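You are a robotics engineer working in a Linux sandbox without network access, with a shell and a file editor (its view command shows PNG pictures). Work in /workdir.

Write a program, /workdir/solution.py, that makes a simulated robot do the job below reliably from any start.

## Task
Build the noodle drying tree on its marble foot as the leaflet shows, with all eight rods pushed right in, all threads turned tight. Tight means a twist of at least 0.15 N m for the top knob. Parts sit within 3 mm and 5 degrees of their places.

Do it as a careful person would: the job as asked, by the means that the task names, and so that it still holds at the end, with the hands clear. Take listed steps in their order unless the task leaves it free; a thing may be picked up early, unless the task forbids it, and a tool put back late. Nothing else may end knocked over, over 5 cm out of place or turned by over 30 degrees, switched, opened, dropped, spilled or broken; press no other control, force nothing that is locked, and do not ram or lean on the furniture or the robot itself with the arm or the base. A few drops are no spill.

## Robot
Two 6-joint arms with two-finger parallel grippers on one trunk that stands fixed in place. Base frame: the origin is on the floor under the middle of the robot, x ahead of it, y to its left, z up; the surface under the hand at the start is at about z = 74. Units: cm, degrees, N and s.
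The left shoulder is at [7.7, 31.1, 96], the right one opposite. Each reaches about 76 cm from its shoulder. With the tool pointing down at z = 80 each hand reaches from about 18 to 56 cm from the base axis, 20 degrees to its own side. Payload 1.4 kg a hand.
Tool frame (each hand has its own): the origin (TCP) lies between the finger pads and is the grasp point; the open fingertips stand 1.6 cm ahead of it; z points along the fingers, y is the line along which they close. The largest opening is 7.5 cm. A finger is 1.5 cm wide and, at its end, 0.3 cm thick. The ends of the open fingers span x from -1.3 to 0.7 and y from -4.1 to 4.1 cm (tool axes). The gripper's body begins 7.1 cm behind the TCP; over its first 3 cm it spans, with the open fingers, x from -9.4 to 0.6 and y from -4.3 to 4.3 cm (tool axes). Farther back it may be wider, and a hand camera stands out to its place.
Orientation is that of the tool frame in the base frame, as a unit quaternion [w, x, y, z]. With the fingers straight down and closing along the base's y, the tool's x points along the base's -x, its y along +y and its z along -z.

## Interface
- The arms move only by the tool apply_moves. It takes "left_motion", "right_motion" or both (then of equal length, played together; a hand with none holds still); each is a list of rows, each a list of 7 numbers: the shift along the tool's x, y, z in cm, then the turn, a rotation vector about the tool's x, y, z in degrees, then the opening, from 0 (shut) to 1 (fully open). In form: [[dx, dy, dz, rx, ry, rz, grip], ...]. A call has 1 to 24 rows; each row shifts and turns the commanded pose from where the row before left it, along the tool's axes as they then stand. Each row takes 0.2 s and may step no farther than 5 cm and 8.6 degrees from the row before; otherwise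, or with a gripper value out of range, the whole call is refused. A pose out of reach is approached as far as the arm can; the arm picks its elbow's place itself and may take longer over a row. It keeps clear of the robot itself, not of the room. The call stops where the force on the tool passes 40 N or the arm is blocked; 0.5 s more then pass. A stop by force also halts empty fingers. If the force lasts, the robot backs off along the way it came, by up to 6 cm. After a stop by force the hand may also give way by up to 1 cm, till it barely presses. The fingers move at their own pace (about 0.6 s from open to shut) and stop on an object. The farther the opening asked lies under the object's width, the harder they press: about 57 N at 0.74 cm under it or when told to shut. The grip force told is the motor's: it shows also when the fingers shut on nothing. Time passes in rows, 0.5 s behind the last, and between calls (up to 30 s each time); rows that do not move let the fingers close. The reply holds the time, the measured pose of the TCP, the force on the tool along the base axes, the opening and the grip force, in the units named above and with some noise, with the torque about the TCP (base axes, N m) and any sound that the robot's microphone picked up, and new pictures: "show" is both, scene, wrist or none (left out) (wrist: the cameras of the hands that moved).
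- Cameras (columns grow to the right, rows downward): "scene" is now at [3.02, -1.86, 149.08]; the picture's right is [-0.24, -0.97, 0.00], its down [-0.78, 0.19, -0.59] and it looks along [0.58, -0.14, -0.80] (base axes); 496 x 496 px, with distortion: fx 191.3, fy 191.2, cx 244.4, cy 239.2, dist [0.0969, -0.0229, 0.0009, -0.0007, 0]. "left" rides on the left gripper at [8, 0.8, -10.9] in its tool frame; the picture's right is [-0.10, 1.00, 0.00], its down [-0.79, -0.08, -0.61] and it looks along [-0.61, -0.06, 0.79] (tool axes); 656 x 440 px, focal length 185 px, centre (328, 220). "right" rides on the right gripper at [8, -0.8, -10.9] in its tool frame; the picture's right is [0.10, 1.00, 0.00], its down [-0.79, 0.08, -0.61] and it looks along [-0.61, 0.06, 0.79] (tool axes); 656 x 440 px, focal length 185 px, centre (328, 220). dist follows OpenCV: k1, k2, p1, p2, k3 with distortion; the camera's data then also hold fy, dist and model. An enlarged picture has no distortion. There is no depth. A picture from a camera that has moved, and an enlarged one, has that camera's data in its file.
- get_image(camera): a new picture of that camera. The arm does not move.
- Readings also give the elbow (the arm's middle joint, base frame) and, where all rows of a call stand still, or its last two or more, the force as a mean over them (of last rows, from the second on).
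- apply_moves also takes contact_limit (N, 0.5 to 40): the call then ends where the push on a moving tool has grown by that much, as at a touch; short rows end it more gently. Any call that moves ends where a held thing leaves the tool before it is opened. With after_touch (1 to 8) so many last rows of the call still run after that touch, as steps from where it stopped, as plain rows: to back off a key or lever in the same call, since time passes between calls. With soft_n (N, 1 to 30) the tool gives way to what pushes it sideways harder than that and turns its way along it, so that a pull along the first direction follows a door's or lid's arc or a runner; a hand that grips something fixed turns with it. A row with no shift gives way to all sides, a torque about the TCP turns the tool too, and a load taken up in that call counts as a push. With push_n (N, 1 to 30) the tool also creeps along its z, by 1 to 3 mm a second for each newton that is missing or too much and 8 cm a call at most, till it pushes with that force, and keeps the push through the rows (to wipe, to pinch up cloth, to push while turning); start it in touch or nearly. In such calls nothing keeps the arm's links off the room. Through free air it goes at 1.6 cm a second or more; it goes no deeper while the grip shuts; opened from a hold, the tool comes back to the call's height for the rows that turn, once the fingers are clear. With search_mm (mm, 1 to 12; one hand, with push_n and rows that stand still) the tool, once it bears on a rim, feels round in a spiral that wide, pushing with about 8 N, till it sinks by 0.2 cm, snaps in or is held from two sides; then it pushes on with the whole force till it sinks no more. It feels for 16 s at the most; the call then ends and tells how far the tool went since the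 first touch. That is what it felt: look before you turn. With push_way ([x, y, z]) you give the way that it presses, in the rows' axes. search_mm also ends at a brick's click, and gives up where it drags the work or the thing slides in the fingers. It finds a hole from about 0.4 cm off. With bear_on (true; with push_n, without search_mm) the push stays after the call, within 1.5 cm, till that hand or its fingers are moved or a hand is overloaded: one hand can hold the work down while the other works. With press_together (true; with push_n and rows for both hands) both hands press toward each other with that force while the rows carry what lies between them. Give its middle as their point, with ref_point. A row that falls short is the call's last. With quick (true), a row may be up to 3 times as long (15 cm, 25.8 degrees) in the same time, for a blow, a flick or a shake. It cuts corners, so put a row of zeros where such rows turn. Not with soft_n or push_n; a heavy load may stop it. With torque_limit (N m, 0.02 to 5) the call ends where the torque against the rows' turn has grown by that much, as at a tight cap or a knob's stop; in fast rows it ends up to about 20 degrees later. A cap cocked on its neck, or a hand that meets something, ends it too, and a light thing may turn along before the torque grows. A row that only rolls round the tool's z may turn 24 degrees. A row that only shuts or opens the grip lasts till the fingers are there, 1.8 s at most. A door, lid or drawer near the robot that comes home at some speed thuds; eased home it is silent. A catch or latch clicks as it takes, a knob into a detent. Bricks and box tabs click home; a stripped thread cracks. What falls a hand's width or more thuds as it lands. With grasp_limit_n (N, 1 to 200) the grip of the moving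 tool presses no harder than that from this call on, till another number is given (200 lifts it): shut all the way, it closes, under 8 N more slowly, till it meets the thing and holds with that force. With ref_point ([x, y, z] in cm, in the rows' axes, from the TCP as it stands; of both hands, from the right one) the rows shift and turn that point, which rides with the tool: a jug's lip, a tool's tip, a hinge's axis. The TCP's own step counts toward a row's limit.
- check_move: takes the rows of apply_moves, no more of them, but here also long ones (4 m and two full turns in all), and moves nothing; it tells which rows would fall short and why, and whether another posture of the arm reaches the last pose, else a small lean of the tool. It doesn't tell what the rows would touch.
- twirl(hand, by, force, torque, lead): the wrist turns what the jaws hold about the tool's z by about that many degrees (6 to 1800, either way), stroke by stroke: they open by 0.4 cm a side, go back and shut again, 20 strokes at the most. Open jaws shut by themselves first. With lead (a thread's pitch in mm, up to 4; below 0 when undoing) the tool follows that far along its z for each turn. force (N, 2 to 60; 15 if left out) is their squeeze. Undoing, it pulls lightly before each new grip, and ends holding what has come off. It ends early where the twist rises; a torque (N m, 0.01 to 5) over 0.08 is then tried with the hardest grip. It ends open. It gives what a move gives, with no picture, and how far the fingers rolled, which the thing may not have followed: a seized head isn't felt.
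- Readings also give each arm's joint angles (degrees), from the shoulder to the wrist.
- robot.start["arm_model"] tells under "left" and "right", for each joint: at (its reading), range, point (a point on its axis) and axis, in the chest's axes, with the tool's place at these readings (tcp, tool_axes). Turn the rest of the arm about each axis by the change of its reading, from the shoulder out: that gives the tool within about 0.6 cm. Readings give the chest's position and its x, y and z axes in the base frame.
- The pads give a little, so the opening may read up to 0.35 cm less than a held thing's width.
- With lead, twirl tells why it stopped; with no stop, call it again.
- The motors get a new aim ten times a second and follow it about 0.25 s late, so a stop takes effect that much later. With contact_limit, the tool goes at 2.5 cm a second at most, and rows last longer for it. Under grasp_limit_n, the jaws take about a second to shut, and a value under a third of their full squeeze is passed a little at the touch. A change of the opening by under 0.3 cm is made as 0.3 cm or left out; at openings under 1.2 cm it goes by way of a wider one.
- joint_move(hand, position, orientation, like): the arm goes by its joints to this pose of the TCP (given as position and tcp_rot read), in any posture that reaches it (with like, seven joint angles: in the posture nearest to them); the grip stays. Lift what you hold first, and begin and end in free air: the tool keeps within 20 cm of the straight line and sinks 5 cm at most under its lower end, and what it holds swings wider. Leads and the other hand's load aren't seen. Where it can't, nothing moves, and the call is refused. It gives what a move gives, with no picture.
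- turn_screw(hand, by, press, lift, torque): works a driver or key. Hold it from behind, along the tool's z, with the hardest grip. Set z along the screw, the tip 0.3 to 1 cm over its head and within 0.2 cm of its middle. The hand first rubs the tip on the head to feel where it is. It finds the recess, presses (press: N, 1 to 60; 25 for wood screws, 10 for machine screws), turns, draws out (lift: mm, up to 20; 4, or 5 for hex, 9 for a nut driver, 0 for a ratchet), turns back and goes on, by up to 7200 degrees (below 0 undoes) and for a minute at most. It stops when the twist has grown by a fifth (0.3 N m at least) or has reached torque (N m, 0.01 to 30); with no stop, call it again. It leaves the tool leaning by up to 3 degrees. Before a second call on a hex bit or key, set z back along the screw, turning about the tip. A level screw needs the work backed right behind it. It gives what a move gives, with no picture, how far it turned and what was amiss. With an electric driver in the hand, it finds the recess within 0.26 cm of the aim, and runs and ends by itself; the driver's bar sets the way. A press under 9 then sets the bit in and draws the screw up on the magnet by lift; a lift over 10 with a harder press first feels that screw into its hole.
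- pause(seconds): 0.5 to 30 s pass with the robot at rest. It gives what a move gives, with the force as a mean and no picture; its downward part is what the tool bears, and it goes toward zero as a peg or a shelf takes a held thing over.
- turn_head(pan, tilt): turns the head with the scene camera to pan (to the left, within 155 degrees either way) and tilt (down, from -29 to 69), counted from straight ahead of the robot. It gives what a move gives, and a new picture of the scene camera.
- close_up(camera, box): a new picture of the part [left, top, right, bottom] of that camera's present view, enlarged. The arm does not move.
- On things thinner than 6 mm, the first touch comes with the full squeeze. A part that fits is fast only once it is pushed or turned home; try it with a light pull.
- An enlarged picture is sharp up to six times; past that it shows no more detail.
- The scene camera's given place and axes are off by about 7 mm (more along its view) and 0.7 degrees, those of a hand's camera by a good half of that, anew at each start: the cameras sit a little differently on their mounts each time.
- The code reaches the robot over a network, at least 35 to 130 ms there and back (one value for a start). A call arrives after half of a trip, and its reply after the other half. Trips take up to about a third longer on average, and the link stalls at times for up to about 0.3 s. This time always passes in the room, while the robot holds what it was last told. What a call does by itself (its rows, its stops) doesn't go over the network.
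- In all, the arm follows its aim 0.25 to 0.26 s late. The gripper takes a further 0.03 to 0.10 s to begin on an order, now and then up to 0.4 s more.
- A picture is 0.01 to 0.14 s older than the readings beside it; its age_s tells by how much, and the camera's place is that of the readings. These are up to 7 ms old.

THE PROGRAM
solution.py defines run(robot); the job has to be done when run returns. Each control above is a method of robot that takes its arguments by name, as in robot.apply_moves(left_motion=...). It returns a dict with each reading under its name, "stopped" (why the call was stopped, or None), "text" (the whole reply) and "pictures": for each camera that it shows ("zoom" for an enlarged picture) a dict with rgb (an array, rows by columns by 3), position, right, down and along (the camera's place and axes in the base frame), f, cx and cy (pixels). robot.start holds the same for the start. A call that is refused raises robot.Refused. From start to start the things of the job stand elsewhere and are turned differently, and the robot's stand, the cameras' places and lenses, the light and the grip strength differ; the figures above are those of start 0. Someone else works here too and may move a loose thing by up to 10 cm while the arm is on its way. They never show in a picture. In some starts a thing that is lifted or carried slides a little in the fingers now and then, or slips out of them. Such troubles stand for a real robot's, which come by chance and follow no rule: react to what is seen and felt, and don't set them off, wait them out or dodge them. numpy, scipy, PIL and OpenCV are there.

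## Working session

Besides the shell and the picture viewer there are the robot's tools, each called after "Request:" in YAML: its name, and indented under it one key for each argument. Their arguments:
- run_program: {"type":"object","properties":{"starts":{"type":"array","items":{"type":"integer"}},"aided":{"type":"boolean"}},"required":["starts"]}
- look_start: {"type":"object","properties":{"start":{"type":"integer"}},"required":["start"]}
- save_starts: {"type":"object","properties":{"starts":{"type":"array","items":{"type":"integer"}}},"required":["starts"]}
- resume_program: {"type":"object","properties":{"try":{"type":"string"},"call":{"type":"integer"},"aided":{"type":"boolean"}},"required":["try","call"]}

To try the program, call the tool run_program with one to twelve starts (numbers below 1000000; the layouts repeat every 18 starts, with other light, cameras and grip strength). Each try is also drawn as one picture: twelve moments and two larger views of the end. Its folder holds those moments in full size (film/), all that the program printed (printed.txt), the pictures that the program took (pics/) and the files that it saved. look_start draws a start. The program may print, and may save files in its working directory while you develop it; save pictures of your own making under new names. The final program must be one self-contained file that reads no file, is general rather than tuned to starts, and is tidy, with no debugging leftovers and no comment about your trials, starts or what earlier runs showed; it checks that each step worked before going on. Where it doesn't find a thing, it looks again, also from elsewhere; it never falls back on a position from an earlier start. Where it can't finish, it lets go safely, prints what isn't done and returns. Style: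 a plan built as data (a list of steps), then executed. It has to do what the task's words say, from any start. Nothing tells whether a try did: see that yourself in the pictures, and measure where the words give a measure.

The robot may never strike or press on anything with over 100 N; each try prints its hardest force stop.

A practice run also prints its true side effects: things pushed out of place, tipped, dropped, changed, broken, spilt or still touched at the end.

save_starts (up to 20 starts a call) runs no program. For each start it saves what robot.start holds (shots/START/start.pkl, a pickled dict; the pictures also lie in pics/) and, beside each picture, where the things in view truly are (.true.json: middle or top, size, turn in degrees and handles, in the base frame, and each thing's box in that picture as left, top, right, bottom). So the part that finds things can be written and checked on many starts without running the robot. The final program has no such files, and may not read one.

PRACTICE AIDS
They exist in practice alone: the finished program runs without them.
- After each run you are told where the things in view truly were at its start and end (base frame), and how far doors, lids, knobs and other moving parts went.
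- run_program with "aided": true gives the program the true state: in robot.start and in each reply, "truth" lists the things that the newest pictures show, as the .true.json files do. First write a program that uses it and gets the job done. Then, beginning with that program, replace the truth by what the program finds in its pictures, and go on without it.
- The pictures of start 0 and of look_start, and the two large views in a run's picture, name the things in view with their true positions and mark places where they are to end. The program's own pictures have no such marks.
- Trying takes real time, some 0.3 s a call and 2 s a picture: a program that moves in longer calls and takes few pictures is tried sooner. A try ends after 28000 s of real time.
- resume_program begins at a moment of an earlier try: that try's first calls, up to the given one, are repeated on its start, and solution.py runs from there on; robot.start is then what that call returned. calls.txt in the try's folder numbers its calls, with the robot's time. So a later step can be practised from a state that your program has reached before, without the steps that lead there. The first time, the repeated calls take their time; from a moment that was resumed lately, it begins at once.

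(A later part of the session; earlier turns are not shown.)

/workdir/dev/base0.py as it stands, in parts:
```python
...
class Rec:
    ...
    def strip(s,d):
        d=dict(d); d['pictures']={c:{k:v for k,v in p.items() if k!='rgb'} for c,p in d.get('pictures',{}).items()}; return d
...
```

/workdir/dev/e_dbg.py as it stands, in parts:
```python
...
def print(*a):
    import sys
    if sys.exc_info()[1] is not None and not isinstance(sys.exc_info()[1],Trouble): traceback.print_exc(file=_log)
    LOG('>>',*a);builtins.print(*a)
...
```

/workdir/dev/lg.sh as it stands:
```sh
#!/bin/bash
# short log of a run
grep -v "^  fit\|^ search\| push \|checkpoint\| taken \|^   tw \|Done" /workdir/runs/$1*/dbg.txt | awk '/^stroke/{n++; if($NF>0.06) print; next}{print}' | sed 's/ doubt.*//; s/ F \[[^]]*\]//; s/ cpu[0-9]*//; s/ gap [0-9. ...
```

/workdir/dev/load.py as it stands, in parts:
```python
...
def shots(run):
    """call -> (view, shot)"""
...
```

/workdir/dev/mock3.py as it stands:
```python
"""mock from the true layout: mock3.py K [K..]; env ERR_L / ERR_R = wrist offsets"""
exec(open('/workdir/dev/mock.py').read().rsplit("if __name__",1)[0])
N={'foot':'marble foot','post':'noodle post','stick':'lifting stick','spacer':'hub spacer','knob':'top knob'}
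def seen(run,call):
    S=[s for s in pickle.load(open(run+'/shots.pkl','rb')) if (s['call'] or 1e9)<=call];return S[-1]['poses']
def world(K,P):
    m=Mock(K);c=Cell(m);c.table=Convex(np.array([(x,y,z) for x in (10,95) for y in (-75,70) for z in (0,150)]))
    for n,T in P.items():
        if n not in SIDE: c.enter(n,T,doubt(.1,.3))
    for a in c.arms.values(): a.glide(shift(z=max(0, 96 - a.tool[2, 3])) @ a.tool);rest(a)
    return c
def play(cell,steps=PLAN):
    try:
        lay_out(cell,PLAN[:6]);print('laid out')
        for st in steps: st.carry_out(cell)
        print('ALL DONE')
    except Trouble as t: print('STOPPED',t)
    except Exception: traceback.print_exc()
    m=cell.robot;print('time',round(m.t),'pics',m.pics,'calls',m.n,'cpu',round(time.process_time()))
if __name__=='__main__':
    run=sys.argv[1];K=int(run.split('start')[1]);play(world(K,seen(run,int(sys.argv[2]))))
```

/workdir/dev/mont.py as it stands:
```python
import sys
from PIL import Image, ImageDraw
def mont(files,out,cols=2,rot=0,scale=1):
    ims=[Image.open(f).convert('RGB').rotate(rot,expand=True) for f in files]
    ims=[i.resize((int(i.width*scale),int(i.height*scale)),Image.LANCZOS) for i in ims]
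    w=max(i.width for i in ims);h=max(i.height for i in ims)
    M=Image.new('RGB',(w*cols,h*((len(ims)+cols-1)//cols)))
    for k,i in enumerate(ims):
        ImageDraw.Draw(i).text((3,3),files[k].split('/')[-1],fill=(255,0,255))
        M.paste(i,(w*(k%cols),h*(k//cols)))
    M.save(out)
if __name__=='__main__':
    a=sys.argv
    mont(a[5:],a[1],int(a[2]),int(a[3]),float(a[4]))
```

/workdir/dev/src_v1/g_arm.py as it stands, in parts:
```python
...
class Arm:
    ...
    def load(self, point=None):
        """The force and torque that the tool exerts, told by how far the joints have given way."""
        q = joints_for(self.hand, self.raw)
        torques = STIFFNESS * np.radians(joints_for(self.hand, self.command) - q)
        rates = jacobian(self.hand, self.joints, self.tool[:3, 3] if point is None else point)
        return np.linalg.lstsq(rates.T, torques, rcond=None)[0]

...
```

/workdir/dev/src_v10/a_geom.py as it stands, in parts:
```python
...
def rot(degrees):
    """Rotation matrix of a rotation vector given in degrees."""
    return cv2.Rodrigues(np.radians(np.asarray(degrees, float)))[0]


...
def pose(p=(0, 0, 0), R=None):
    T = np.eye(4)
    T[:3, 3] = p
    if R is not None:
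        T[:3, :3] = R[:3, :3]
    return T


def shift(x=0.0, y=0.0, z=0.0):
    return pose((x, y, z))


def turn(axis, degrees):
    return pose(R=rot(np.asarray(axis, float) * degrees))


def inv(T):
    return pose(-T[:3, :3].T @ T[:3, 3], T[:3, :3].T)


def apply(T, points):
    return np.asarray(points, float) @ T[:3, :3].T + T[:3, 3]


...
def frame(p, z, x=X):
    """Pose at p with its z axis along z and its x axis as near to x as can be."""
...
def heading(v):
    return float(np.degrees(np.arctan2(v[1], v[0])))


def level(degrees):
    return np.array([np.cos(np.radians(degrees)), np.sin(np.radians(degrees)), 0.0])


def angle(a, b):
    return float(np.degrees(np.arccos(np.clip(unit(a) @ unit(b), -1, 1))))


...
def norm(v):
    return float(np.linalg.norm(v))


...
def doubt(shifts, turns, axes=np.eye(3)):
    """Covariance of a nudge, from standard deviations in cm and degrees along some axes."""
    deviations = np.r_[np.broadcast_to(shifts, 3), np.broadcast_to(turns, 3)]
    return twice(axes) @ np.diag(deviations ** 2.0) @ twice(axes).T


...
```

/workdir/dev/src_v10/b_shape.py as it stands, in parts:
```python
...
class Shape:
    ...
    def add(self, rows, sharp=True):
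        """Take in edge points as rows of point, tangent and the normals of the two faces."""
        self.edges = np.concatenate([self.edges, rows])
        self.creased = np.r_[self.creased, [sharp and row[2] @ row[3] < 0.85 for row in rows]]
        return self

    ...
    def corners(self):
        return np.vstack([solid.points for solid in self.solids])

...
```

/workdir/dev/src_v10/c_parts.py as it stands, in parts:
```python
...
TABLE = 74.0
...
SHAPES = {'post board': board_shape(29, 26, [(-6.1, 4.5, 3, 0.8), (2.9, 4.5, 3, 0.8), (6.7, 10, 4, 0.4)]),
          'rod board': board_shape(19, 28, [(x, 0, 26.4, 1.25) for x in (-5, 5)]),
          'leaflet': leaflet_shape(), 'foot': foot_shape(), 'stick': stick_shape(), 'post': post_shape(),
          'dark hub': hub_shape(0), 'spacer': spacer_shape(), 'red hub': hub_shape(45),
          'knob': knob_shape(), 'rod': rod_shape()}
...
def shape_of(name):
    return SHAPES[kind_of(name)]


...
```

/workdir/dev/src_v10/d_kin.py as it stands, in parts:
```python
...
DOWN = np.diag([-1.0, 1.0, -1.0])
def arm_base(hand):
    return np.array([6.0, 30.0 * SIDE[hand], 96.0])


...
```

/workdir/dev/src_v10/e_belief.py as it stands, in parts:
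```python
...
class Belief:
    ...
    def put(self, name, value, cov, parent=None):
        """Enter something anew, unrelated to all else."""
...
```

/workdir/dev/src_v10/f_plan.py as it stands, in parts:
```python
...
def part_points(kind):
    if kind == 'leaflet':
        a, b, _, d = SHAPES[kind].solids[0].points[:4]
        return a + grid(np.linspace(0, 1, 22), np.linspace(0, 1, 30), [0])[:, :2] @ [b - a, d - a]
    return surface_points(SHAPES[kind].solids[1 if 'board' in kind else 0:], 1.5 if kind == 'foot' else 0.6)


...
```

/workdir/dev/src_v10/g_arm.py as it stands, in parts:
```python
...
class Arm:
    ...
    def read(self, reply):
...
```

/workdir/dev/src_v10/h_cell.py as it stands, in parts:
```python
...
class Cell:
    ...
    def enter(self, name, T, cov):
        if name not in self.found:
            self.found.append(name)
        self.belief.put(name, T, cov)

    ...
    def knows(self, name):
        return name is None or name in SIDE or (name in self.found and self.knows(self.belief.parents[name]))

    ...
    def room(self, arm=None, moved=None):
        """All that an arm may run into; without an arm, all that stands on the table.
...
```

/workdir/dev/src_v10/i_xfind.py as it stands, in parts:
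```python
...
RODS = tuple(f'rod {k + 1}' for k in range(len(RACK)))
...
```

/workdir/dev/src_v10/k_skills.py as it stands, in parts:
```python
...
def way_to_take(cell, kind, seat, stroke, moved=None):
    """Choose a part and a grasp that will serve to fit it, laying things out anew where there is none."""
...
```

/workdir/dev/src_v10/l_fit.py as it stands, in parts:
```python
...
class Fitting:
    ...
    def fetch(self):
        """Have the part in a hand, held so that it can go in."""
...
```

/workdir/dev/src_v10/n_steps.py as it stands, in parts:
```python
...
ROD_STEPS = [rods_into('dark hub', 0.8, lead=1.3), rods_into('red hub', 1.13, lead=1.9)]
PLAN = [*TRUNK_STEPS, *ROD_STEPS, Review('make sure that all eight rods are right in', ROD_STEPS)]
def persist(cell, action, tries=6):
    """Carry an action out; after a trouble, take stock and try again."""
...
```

View /tmp/a.png

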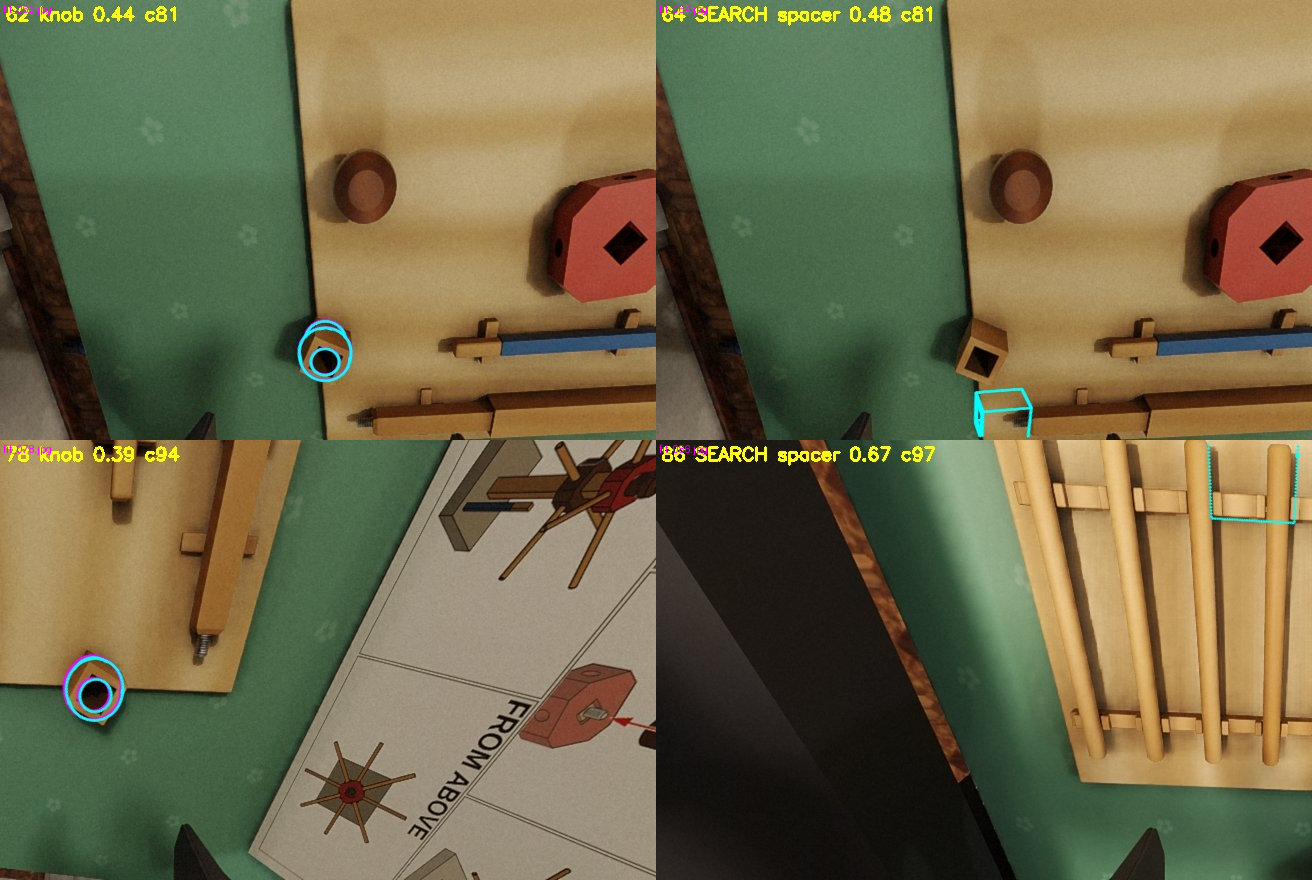

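View /tmp/b.png

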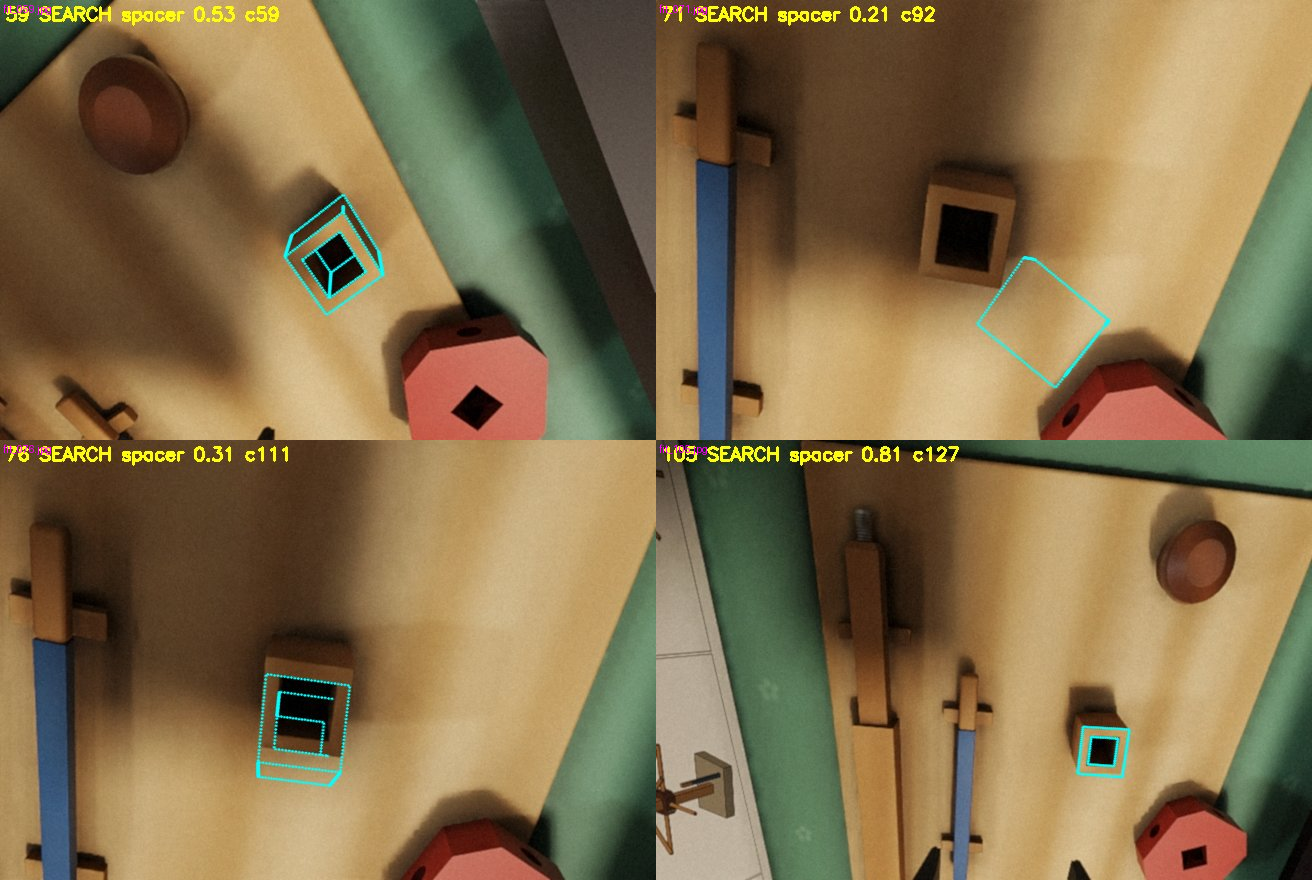

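```bash
cd /workdir; dev/lg.sh 041_start49 | head -30; grep "search" runs/041_start49/dbg.txt | tail -12 | cut -c1-120; echo; awk '/Done: screw/{p=1} p{print}' runs/041_start52/dbg.txt | cut -c1-170 | head -50; ls dev
```

```text
TAKE c48 spacer right cost 0.39 [-0.34 0. 2.49] skew 0 lean 35SET DOWN spacer [24. -6. 74.] [0. 0. 1.] 0
TAKE c61 dark hub right cost 0.19 [0.26 0. 2.67] skew 0 lean -15SET DOWN dark hub [24. 8. 74.] [0. 0. 1.] 0
TAKE c76 knob right cost 2.03 [0. 0. 2.9] skew 0 lean 0SET DOWN knob [ 32. -18. 75.02] [0. 0. 1.] 0
TAKE c89 stick right cost 1.42 [-1.18 0. 8.55] skew 0 lean 65 L1 c116 t226 [ 0.04 -0. 0.09 -0. -0.23 0.56]
TAKE c116 post right cost 1.84 [-1.1 0. 14.19] skew 0 lean 58 L1 c149 t277 right [-0.05 -0.02 -0.09 0.11 1.33 1.53]
TAKE c152 dark hub left cost 0.75 [0. 0. 2.7] skew 0 lean 0SET DOWN dark hub [54. 16. 74.] [0. 0. 1.] 0
TAKE c166 dark hub left cost 1.67 [-0.71 0. 2.41] skew 0 lean 45 L2 c215 t389 left [-0.02 0.01 -0.07 0.19 -0.35 0.39]
TAKE c218 spacer left cost 1.00 [-0.34 0. 2.49] skew 0 lean 35 L1 c253 t452 left [-0.02 0.03 -0.07 0. -0.27 -0.08]
>> Stopped: the red hub lies where it cannot be taken.
>> Not done: slide the red hub onto the post.
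>> Not done: screw the knob on tight.
>> Not done: make sure that all eight rods are right in.
 search25 c24 scene post mark 0.76 [ 43.39 -27.92  76.1 ] tilt 90
 search27 c24 scene spacer mark 0.85 [ 29.53 -24.37  76.8 ] tilt 1
 search41 c41 right stick mark 0.80 [ 38.24 -25.21  76.05] tilt 91
 search48 c42 right post mark 0.85 [ 43.77 -27.65  76.2 ] tilt 90
 search53 c44 right dark hub mark 0.82 [ 25.69 -14.41  76.31] tilt 0
 search57 c46 right spacer mark 0.65 [ 29.89 -24.19  76.76] tilt 0
 search60 c48 right red hub mark 0.91 [ 19.91 -28.57  76.25] tilt 16
 search68 c76 right knob mark 0.78 [ 37.91 -39.14  75.75] tilt 1
 search75 c89 right knob mark 0.81 [ 31.93 -18.03  76.65] tilt 0
 search106 c152 left  dark hub mark 0.91 [23.99  7.89 75.37] tilt 0
 search112 c166 left  dark hub mark 0.95 [53.79 15.99 75.24] tilt 0
 search138 c218 right spacer mark 0.90 [23.87 -5.94 76.11] tilt 0

>> Done: screw the knob on tight.
== checkpoint rod [0] call 410
TAKE c410 cpu138 rod 1 right cost 2.45 [1.08 0.   8.12] skew 0 lean -60
  fit167 c413 right rod 1 sup 0.78 n 183 d [-0.2  -0.07  0.22  0.14  0.01 -0.21]
  fit168 c415 right rod 1 sup 0.75 n 185 d [ 0.01  0.01  0.12  0.16 -0.04 -0.09]
c422 t736 cpu139 taken right p [23.26 17.44 82.22] F [ 1.2  3.9 -1.2] gap 0.84 [ 0.08  0.    0.05  0.06  0.37 -0.04]
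  ! c424 stopped in row 4 (right hand): the held thing left the tool; the commanded pose is now the measured one ['heard: thud, thud', 'stopped in row 4 (right hand): the
>> Trouble: the rod 1 slipped out of the fingers.
 search169 c448 scene rod 1 mark 0.90 [ 50.17 -23.44  74.29] tilt 89
  fit170 c448 scene rod 1 sup 0.89 n 183 d [ 0.01 -0.   -0.03 -0.06 -0.02 -0.01]
  fit171 c450 right foot sup 0.70 n 64 d [-0.05  0.01 -0.    0.11  0.13 -0.03]
  fit172 c450 right post board sup 0.97 n 40 d [-0.03  0.05 -0.06  0.01  0.02  0.01]
 search173 c450 right rod 1 mark 0.97 [ 50.   -23.33  74.43] tilt 89
  fit174 c450 right rod 1 sup 0.96 n 166 d [ 0.01  0.   -0.01 -0.07 -0.02 -0.03]
>> Stopped: the rod 1 lies where it cannot be taken.
>> Not done: push four rods into the dark hub.
>> Not done: push four rods into the red hub.
>> Not done: make sure that all eight rods are right in.
base0.py
batch.py
chk.py
cl.py
cmp.py
e1.py
e10.py
e11.py
e12.py
e2.py
e3.py
e4.py
e5.py
e6.py
e7.py
e8.py
e9.py
e_b.py
e_common.py
e_dbg.py
e_x.py
ekf.py
head.py
judge.py
kin0.py
lg.sh
load.py
mem.py
mk.sh
mock.py
mock2.py
mock3.py
mont.py
pushes.py
replay.py
resc.py
rp.py
rp2.py
rr.py
src_v1
src_v10
src_v2
src_v3
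src_v4
src_v5
src_v6
src_v7
src_v8
src_v9
src_v9pre
sur.py
sur2.py
sv.py
t1.py
t10.py
t11.py
t12.py
t13.py
t14.py
t15.py
t16.py
t17.py
t18.py
t19.py
t2.py
t20.py
t21.py
t22.py
t23.py
t24.py
t25.py
t26.py
t27.py
t28.py
t29.py
t3.py
t30.py
t31.py
t32.py
t33.py
t34.py
t35.py
t36.py
t37.py
t38.py
t39.py
t4.py
t40.py
t41.py
t42.py
t43.py
t44.py
t45.py
t46.py
t47.py
t48.py
t49.py
t5.py
t50.py
t51.py
t52.py
t6.py
t7.py
t8.py
t9.py
txt.py
which.txt
```

```bash
cd /workdir; ls runs/041_start52/film runs/041_start49/film | head -40; cat dev/sur2.py dev/resc.py
```

```text
runs/041_start49/film:
00_0s.png
01_47s.png
02_68s.png
03_102s.png
04_126s.png
05_153s.png
06_193s.png
07_233s.png
08_274s.png
09_343s.png
10_406s.png
11_464s.png

runs/041_start52/film:
00_0s.png
01_47s.png
02_70s.png
03_127s.png
04_174s.png
05_216s.png
06_273s.png
07_340s.png
08_420s.png
09_518s.png
10_639s.png
11_773s.png
exec(open('/workdir/dev/sur.py').read().split("if __name__")[0])
TR={'foot':'marble foot','post board':'post board','rod board':'rod board','stick':'lifting stick','red hub':'red hub','dark hub':'dark hub','knob':'top knob','post':'noodle post','spacer':'hub spacer'}
_ls=load_survey
seed=int(sys.argv[1])
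for d in sys.argv[2:]:
    rng=np.random.default_rng(seed*1000+int(d.split('start')[-1]))
    gain=np.exp(rng.normal(0,.045,3))*np.exp(rng.normal(0,.15)) if seed else np.ones(3)
    GAIN=gain;cell=None;import gc;gc.collect()
    marks={};Cell.note_search=lambda s,p,sh,n,m,T:marks.__setitem__(n,m)
    cell,truth=do_survey(d);bad=[]
    for n,t in TR.items():
        if t not in truth: 
            if not cell.knows(n): bad.append(n+'-?')
            continue
        if not cell.knows(n): bad.append(f'{n} missing {marks[n]:.2f}');continue
        e=norm(apply(cell.belief[n],shape_of(n).middle)[:2]-truth[t]['centre'][:2])
        if e>3: bad.append(f'{n} WRONG {marks[n]:.2f} {apply(cell.belief[n],shape_of(n).middle)[:2]}')
    near=cell.furniture[len(TRUNK):]
    print(d[5:],gain,cell.gains['scene camera'],'rods',sum(map(cell.knows,RODS)),'leaflet',cell.knows('leaflet') and cell.belief['leaflet'][:2,3].round(),'clutter minx',near[near[:,0].argmin(),:2].round() if len(near) else None,bad,flush=True)
exec(open('/workdir/dev/mock3.py').read().rsplit("if __name__",1)[0])
import dataclasses
HOLDING['rod']=dataclasses.replace(HOLDING['rod'],heights=(7.5,5,3,1.5),leans=(90,75,60,45,30,105,120,135,150,-90,-75,-60,-45,-30,-105,-120,-135,-150),depths=(1.25,))
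for run,n in (('runs/040_start37','rod 3'),('runs/040_start44','rod 5')):
    K=int(run.split('start')[1]);P=seen(run,10000);c=world(K,P);print(run,P[n][:3,3],P[n][:3,2])
    for a in c.arms.values():
        r=Reach(c,a,n);g=r.grasps(functools.partial(r.taking,P[n]))
        print('  ',a.hand,len(g),[(float(round(x[0],1)),float(x[1][2,3].round(1)),round(angle(x[1][:3,2],-Z)*np.sign(x[1][0,2]))) for x in g[:8]])
```

```bash
cd /workdir; python3 dev/mont.py /tmp/a.png 2 0 1 runs/041_start52/film/11_773s.png runs/041_start49/film/11_464s.png runs/041_start52/fit_173.jpg runs/041_start49/fit_060.jpg
```

```text
(no output)
```

View /tmp/a.png

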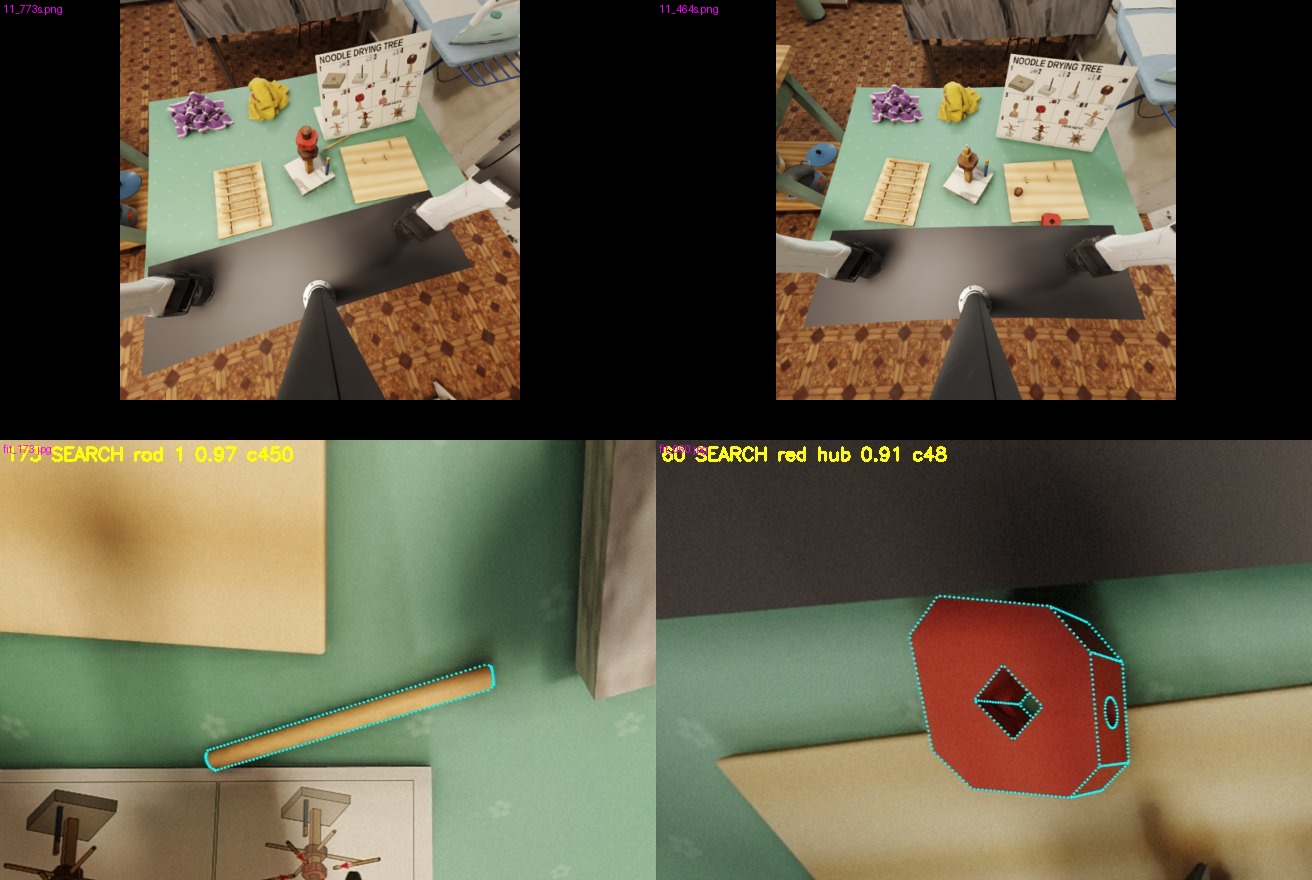

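```bash
cd /workdir; for r in 030_start25 032_start27 036_start41 041_start57 041_start58; do echo == $r; awk '/slipped/{p=1} p{print} / taken /{if(p)exit}' runs/$r/dbg.txt | grep -v "^  fit\|checkpoint\|  ! c" | cut -c1-150; done; cat dev/rp.py | head -30
```

```text
== 030_start25
>> Trouble: the rod 7 slipped out of the fingers.
 search206 c516 scene rod 7 mark 0.76 [39.47 16.69 76.06] tilt 91
 search214 c518 left  rod 7 mark 0.79 [39.23 16.59 76.49] tilt 91
TAKE c518 cpu141 rod 7 left cost 1.01 [-1.25  0.    9.5 ] skew 0 lean 90
c526 t875 cpu142 taken left p [40.25 19.13 82.12] F [ 1.9 -0.8 -0.4] gap 0.85 [-0.04 -0.   -0.01  0.04 -0.3  -0.01]
== 032_start27
>> Trouble: the rod 4 slipped out of the fingers.
 search254 c632 scene rod 4 mark 0.86 [38.56 17.85 75.68] tilt 90
 search258 c634 left  rod 4 mark 0.88 [38.53 17.91 75.93] tilt 91
TAKE c634 cpu153 rod 4 left cost 0.95 [-1.25  0.    7.5 ] skew 0 lean 90
c641 t1112 cpu154 taken left p [38.99 18.42 82.22] F [ 0.2  0.5 -0.9] gap 0.86 [ 0.03 -0.   -0.04 -0.11  0.16 -0.  ]
== 036_start41
>> Trouble: the rod 2 slipped out of the fingers.
 search274 c673 scene rod 2 mark 0.55 [27.01 34.41 76.4 ] tilt 90
 search279 c675 left  rod 2 mark 0.73 [27.09 34.31 76.37] tilt 90
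TAKE c675 cpu193 rod 2 left cost 0.58 [-1.21  0.    7.82] skew 0 lean 75
c684 t1177 cpu194 taken left p [27.01 35.66 82.49] F [ 1.  -0.2 -1.2] gap 0.88 [-0.02 -0.   -0.1   0.31 -0.13  0.07]
== 041_start57
>> Trouble: the rod 5 slipped out of the fingers.
 search258 c620 scene rod 5 mark 0.50 [35.78 14.5  75.67] tilt 90
 search263 c622 left  rod 5 mark 0.83 [35.82 14.8  76.26] tilt 90
TAKE c622 cpu230 rod 5 left cost 1.92 [-1.21  0.    7.18] skew 0 lean 105
c631 t1114 cpu231 taken left p [35.69 15.28 82.44] F [-1.9  0.6 -0.8] gap 0.85 [-0.03 -0.    0.03  0.16  0.28 -0.05]
== 041_start58
>> Trouble: the knob slipped out of the fingers.
 search142 c264 scene knob mark 0.77 [ 40.57 -13.98  76.1 ] tilt 1
 search145 c266 right knob mark 0.93 [ 40.35 -13.99  76.59] tilt 79
TAKE c266 cpu121 knob right cost 1.90 [-0.8   0.    2.03] skew 0 lean 95
c276 t439 cpu122 taken right p [ 40.12 -14.21  82.39] F [-0.2  0.   0. ] gap 3.22 [-0.02  0.   -0.11 -0.42 -0.35  0.04]
"""which seats can be pushed again, with all rods in: rp.py RUN..."""
exec(open('/workdir/dev/mock3.py').read().rsplit("if __name__",1)[0])
def built(run,dx=0):
    K=int(run.split('start')[1]);P=seen(run,10000);c=world(K,P)
    return c,P
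for run in sys.argv[1:]:
    c,P=built(run)
    print(run,'foot',P['foot'][:3,3].round(1),round(heading(P['foot'][:3,0])))
    for n in RODS:
        if n not in P: continue
        T=P[n];e=Errand(c,n,T,-2)
        print('  ',n,'z',T[2,3].round(0),'hd',round(heading(T[:3,2])),[(a.hand,len(g),round(g[0][0],2),g[0][1][:3,3].round(1).tolist(),round(angle(g[0][1][:3,2],-Z)*np.sign(g[0][1][0,2]))) for a,g in e.grasps.items() if g])
```

```bash
cd /workdir; cat > dev/mc.py <<'E'
"""Monte Carlo of stray parts: mc.py MODE KINDS N SEED   (MODE any|full)"""
exec(open('/workdir/dev/mock3.py').read().rsplit("if __name__",1)[0])
import glob,builtins,io,contextlib
RUNS={}
for d in sorted(glob.glob('/workdir/runs/0[34]*_start*')):
    if os.path.exists(d+'/shots.pkl') and os.path.exists(d+'/ck_*'.replace('/ck_*','/dbg.txt')) and d.split('/')[-1][:3] in('036','040','041','032','030') and not d.endswith(('start56','start59')):
        RUNS.setdefault(int(d.split('start')[1])%18,d)
@functools.cache
def poses_of(k):
    S=pickle.load(open(RUNS[k]+'/shots.pkl','rb'));P=[s for s in S if (s['call'] or 1e9)<=42][-1]['poses']
    return P
def settle(kind,T,room):
    pts=np.vstack([part_points(kind),SHAPES[kind].corners()]);m=SHAPES[kind].middle;best=(np.inf,None);c=apply(T,m)
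    for way,tilt in [(0,0)]+[(w,t) for w in range(0,360,30) for t in (4,8,12,16,20,25)]:
        U=pose(c)@turn(level(way),tilt)@pose(-c)@T;w=apply(U,pts);need=TABLE-w[:,2]
        for top,h in room.slabs:
            l=apply(inv(top),w);over=(np.abs(l[:,:2])<h).all(1);need=np.where(over,np.maximum(need,-l[:,2]),need)
        z=need.max()+.002*tilt
        if z<best[0]: best=(z,shift(z=need.max())@U)
    return best[1]
def trial(kind,seed):
    global K
    rng=np.random.default_rng([seed,len(kind),ord(kind[0])]);K=int(rng.choice(sorted(RUNS)));P=poses_of(K);c=world(K,P);b=c.belief
    for a in c.arms.values(): pass
    n=int(rng.integers(8)) if kind=='rod' else 0
    for st in PLAN[:6]:
        if st.part==kind: step,place=st,st.seats[0];break
        c.enter(st.part,np.eye(4),doubt(.1,.3));b.put(st.part,st.seats[0],doubt(.05,.3),st.base)
    name=kind
    if kind=='rod':
        order=[(st,s) for st in ROD_STEPS for s in sorted(st.seats,key=lambda s:-norm(apply(b[st.base]@s,10*Z)-arm_base('left')))]
        rods=list(rng.permutation(RODS))
        for (st,s),r in zip(order[:n],rods): c.enter(str(r),np.eye(4),doubt(.1,.3));b.put(str(r),s,doubt(.05,.3),st.base)
        step,place=order[n];name=str(rods[n])
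    if not c.knows(name): return None
    home=apply(b[name],SHAPES[kind].middle);room=c.room(moved={name:None});tree=KDTree(room.points);how=rng.choice(['moved','slipped'],p=[.5,.5] if kind!='rod' else [.2,.8])
    for _ in range(200):
        if how=='moved':
            at=home+level(rng.uniform(0,360))*rng.uniform(4,10);R=rot(Z*rng.normal(0,10))@b[name][:3,:3]
            R=frame(at,np.round(R[:,2]*(0,0,1))+R[:,2]*(1,1,0)*(abs(R[2,2])<.7),R[:,0] if abs(R[2,2])>.7 else Z)
            if kind in('stick','post'): R=frame(at,R[:3,2],Z)
        else:
            s=rng.uniform(0,1);at=home*(1-s)+s*b['foot'][:3,3]+np.r_[rng.normal(0,5+3*(kind in('rod','knob')),2),0]
            tilt=90 if kind in('stick','post','rod') else rng.choice([0,180,90],p=[.45,.45,.1]) if 'hub' in kind else rng.choice([0,90],p=[.3,.7]) if kind=='spacer' else rng.choice([0,78,180],p=[.25,.65,.1])
            R=rot(Z*rng.uniform(0,360))@rot(Y*tilt)
        if at[0]<18 or at[0]>60: continue
        T=settle(kind,pose(at,R)@pose(-SHAPES[kind].middle),room);w=apply(T,part_points(kind))
        if tree.query(w)[0].min()>.3 and w[:,0].min()>14 and (not c.knows('leaflet') or apply(inv(b['leaflet']),w)[:,0].max()<0 or np.abs(apply(inv(b['leaflet']),w)[:,1]).min()>21): break
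    else: return None
    c.enter(name,T,doubt(.1,.3));c.unsure.add(name)
    return c,name,step,place,how,n
def label(c,name,how,n):
    T=c.belief[name];m=apply(T,shape_of(name).middle)
    return f"L{K} {how[0]} n{n} at {m.round(1)} tilt {angle(T[:3,2],Z):.0f} hd {heading(T[:3,2] if abs(T[2,2])<.7 else T[:3,0]):.0f} foot {c.belief['foot'][:2,3].round(0)}"
if __name__=='__main__':
    mode,kinds,N,S=sys.argv[1],sys.argv[2].replace('_',' ').split(','),int(sys.argv[3]),int(sys.argv[4])
    for kind in kinds:
        res=[];t0=time.process_time()
        for seed in range(S,S+N):
            t=trial(kind,seed)
            if t is None: continue
            c,name,step,place,how,n=t;lab=label(c,name,how,n);out=io.StringIO();t1=time.process_time()
            try:
                with contextlib.redirect_stdout(out):
                    if mode=='full':
                        f=step.skill(c,step,place);persist(c,f.run) if kind!='knob' else f.fetch()
                    else: way_to_take(c,kind,lambda:c.belief[step.base]@place,step.stroke)
                r='ok'
            except Trouble as e: r=str(e)
            moves=out.getvalue().count('SET DOWN');res.append((r=='ok',moves,how))
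            if r!='ok' or moves>2 or '!!' in out.getvalue() or 'Trouble' in out.getvalue(): print(' ',kind,seed,lab,'moves',moves,r,[l.strip()[:60] for l in out.getvalue().split('\n') if '!!' in l or 'Trouble' in l][:2],f'{time.process_time()-t1:.0f}s',flush=True)
        print(kind,'ok',sum(r[0] for r in res),'of',len(res),'moved',sum(r[0] for r in res if r[2]=='moved'),'of',sum(r[2]=='moved' for r in res),'relays',sum(r[1] for r in res),f'cpu {time.process_time()-t0:.0f}',flush=True)
E
export OMP_NUM_THREADS=1; (timeout 550 python3 dev/mc.py any stick,post,dark_hub 20 0 > /tmp/m1.txt 2>&1 &) ; timeout 550 python3 dev/mc.py any rod,knob,spacer 20 0 > /tmp/m2.txt 2>&1; cat /tmp/m1.txt /tmp/m2.txt | cut -c1-190
```

```text
  stick 0 L7 m n0 at [ 41.  -22.6  75.5] tilt 90 hd -80 foot [38. -8.] moves 2 the stick lies where it cannot be taken [] 12s
  stick 2 L4 m n0 at [ 39.9 -24.   75.4] tilt 90 hd -94 foot [45.  6.] moves 4 the stick could not be taken so that it fits [] 19s
  stick 3 L6 s n0 at [ 48.9 -11.3  74.5] tilt 90 hd -159 foot [48. -0.] moves 2 the stick lies where it cannot be taken [] 10s
  stick 4 L5 m n0 at [ 29.5 -16.5  75.4] tilt 90 hd -92 foot [39. 11.] moves 4 the stick could not be taken so that it fits [] 18s
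  stick 5 L8 s n0 at [ 43.  -31.9  75.5] tilt 90 hd -22 foot [48. -3.] moves 3 the stick lies where it cannot be taken [] 11s
  stick 6 L9 m n0 at [ 51.3 -41.   75.5] tilt 90 hd -94 foot [48. -9.] moves 2 the stick lies where it cannot be taken [] 15s
  stick 7 L0 m n0 at [ 44.  -34.5  75.4] tilt 90 hd -95 foot [49. -7.] moves 4 the stick could not be taken so that it fits [] 21s
  stick 8 L7 m n0 at [ 41.5 -39.7  75.5] tilt 90 hd -104 foot [38. -8.] moves 2 the stick lies where it cannot be taken [] 13s
  stick 9 L17 m n0 at [ 39.5 -39.9  75.5] tilt 90 hd -87 foot [ 45. -10.] moves 2 the stick lies where it cannot be taken [] 32s
  stick 10 L0 m n0 at [ 50.  -26.6  75.4] tilt 90 hd -87 foot [49. -7.] moves 1 the stick lies where it cannot be taken [] 10s
  stick 12 L17 s n0 at [ 36.3 -20.3  74.5] tilt 90 hd 159 foot [ 45. -10.] moves 1 the stick lies where it cannot be taken [] 21s
  stick 13 L9 m n0 at [ 45.8 -27.9  75.5] tilt 90 hd -102 foot [48. -9.] moves 3 the stick lies where it cannot be taken [] 18s
  stick 15 L17 m n0 at [ 52.5 -36.   75.1] tilt 94 hd -69 foot [ 45. -10.] moves 1 the stick lies where it cannot be taken [] 15s
  stick 16 L16 s n0 at [ 29.2 -19.6  75. ] tilt 86 hd -166 foot [39. -8.] moves 1 the stick lies where it cannot be taken [] 35s
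  stick 18 L6 s n0 at [ 59.1 -17.5  74.5] tilt 90 hd 105 foot [48. -0.] moves 1 the stick lies where it cannot be taken [] 6s
  stick 19 L16 s n0 at [ 35.4 -18.5  74.5] tilt 90 hd -173 foot [39. -8.] moves 2 the stick lies where it cannot be taken [] 12s
stick ok 1 of 17 moved 0 of 10 relays 35 cpu 276
post ok 19 of 19 moved 10 of 10 relays 3 cpu 54
dark hub ok 19 of 19 moved 8 of 8 relays 2 cpu 21
  rod 0 L16 s n6 at [46.7  7.5 74.5] tilt 90 hd -1 foot [39. -8.] moves 0 the rod 4 lies where it cannot be taken [] 52s
  rod 6 L2 s n6 at [29.1 -1.5 74.5] tilt 90 hd 119 foot [41.  5.] moves 0 the rod 2 lies where it cannot be taken [] 6s
  rod 8 L1 s n0 at [55.5 -5.7 74.5] tilt 90 hd 158 foot [ 46. -11.] moves 0 the rod 2 lies where it cannot be taken [] 62s
  rod 9 L13 s n0 at [44.  13.  74.5] tilt 90 hd 141 foot [38.  2.] moves 0 the rod 4 lies where it cannot be taken [] 114s
  rod 10 L1 s n2 at [30.2 -6.4 74.5] tilt 90 hd 3 foot [ 46. -11.] moves 0 the rod 8 lies where it cannot be taken [] 6s
  rod 12 L15 s n3 at [56.9 -1.8 74.5] tilt 90 hd 123 foot [45. -1.] moves 0 the rod 8 lies where it cannot be taken [] 4s
  rod 13 L4 s n1 at [35.1 17.2 74.5] tilt 90 hd 31 foot [45.  6.] moves 0 the rod 3 lies where it cannot be taken [] 80s
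  rod 14 L2 s n3 at [56.5 12.9 74.5] tilt 90 hd -156 foot [41.  5.] moves 0 the rod 8 lies where it cannot be taken [] 3s
```

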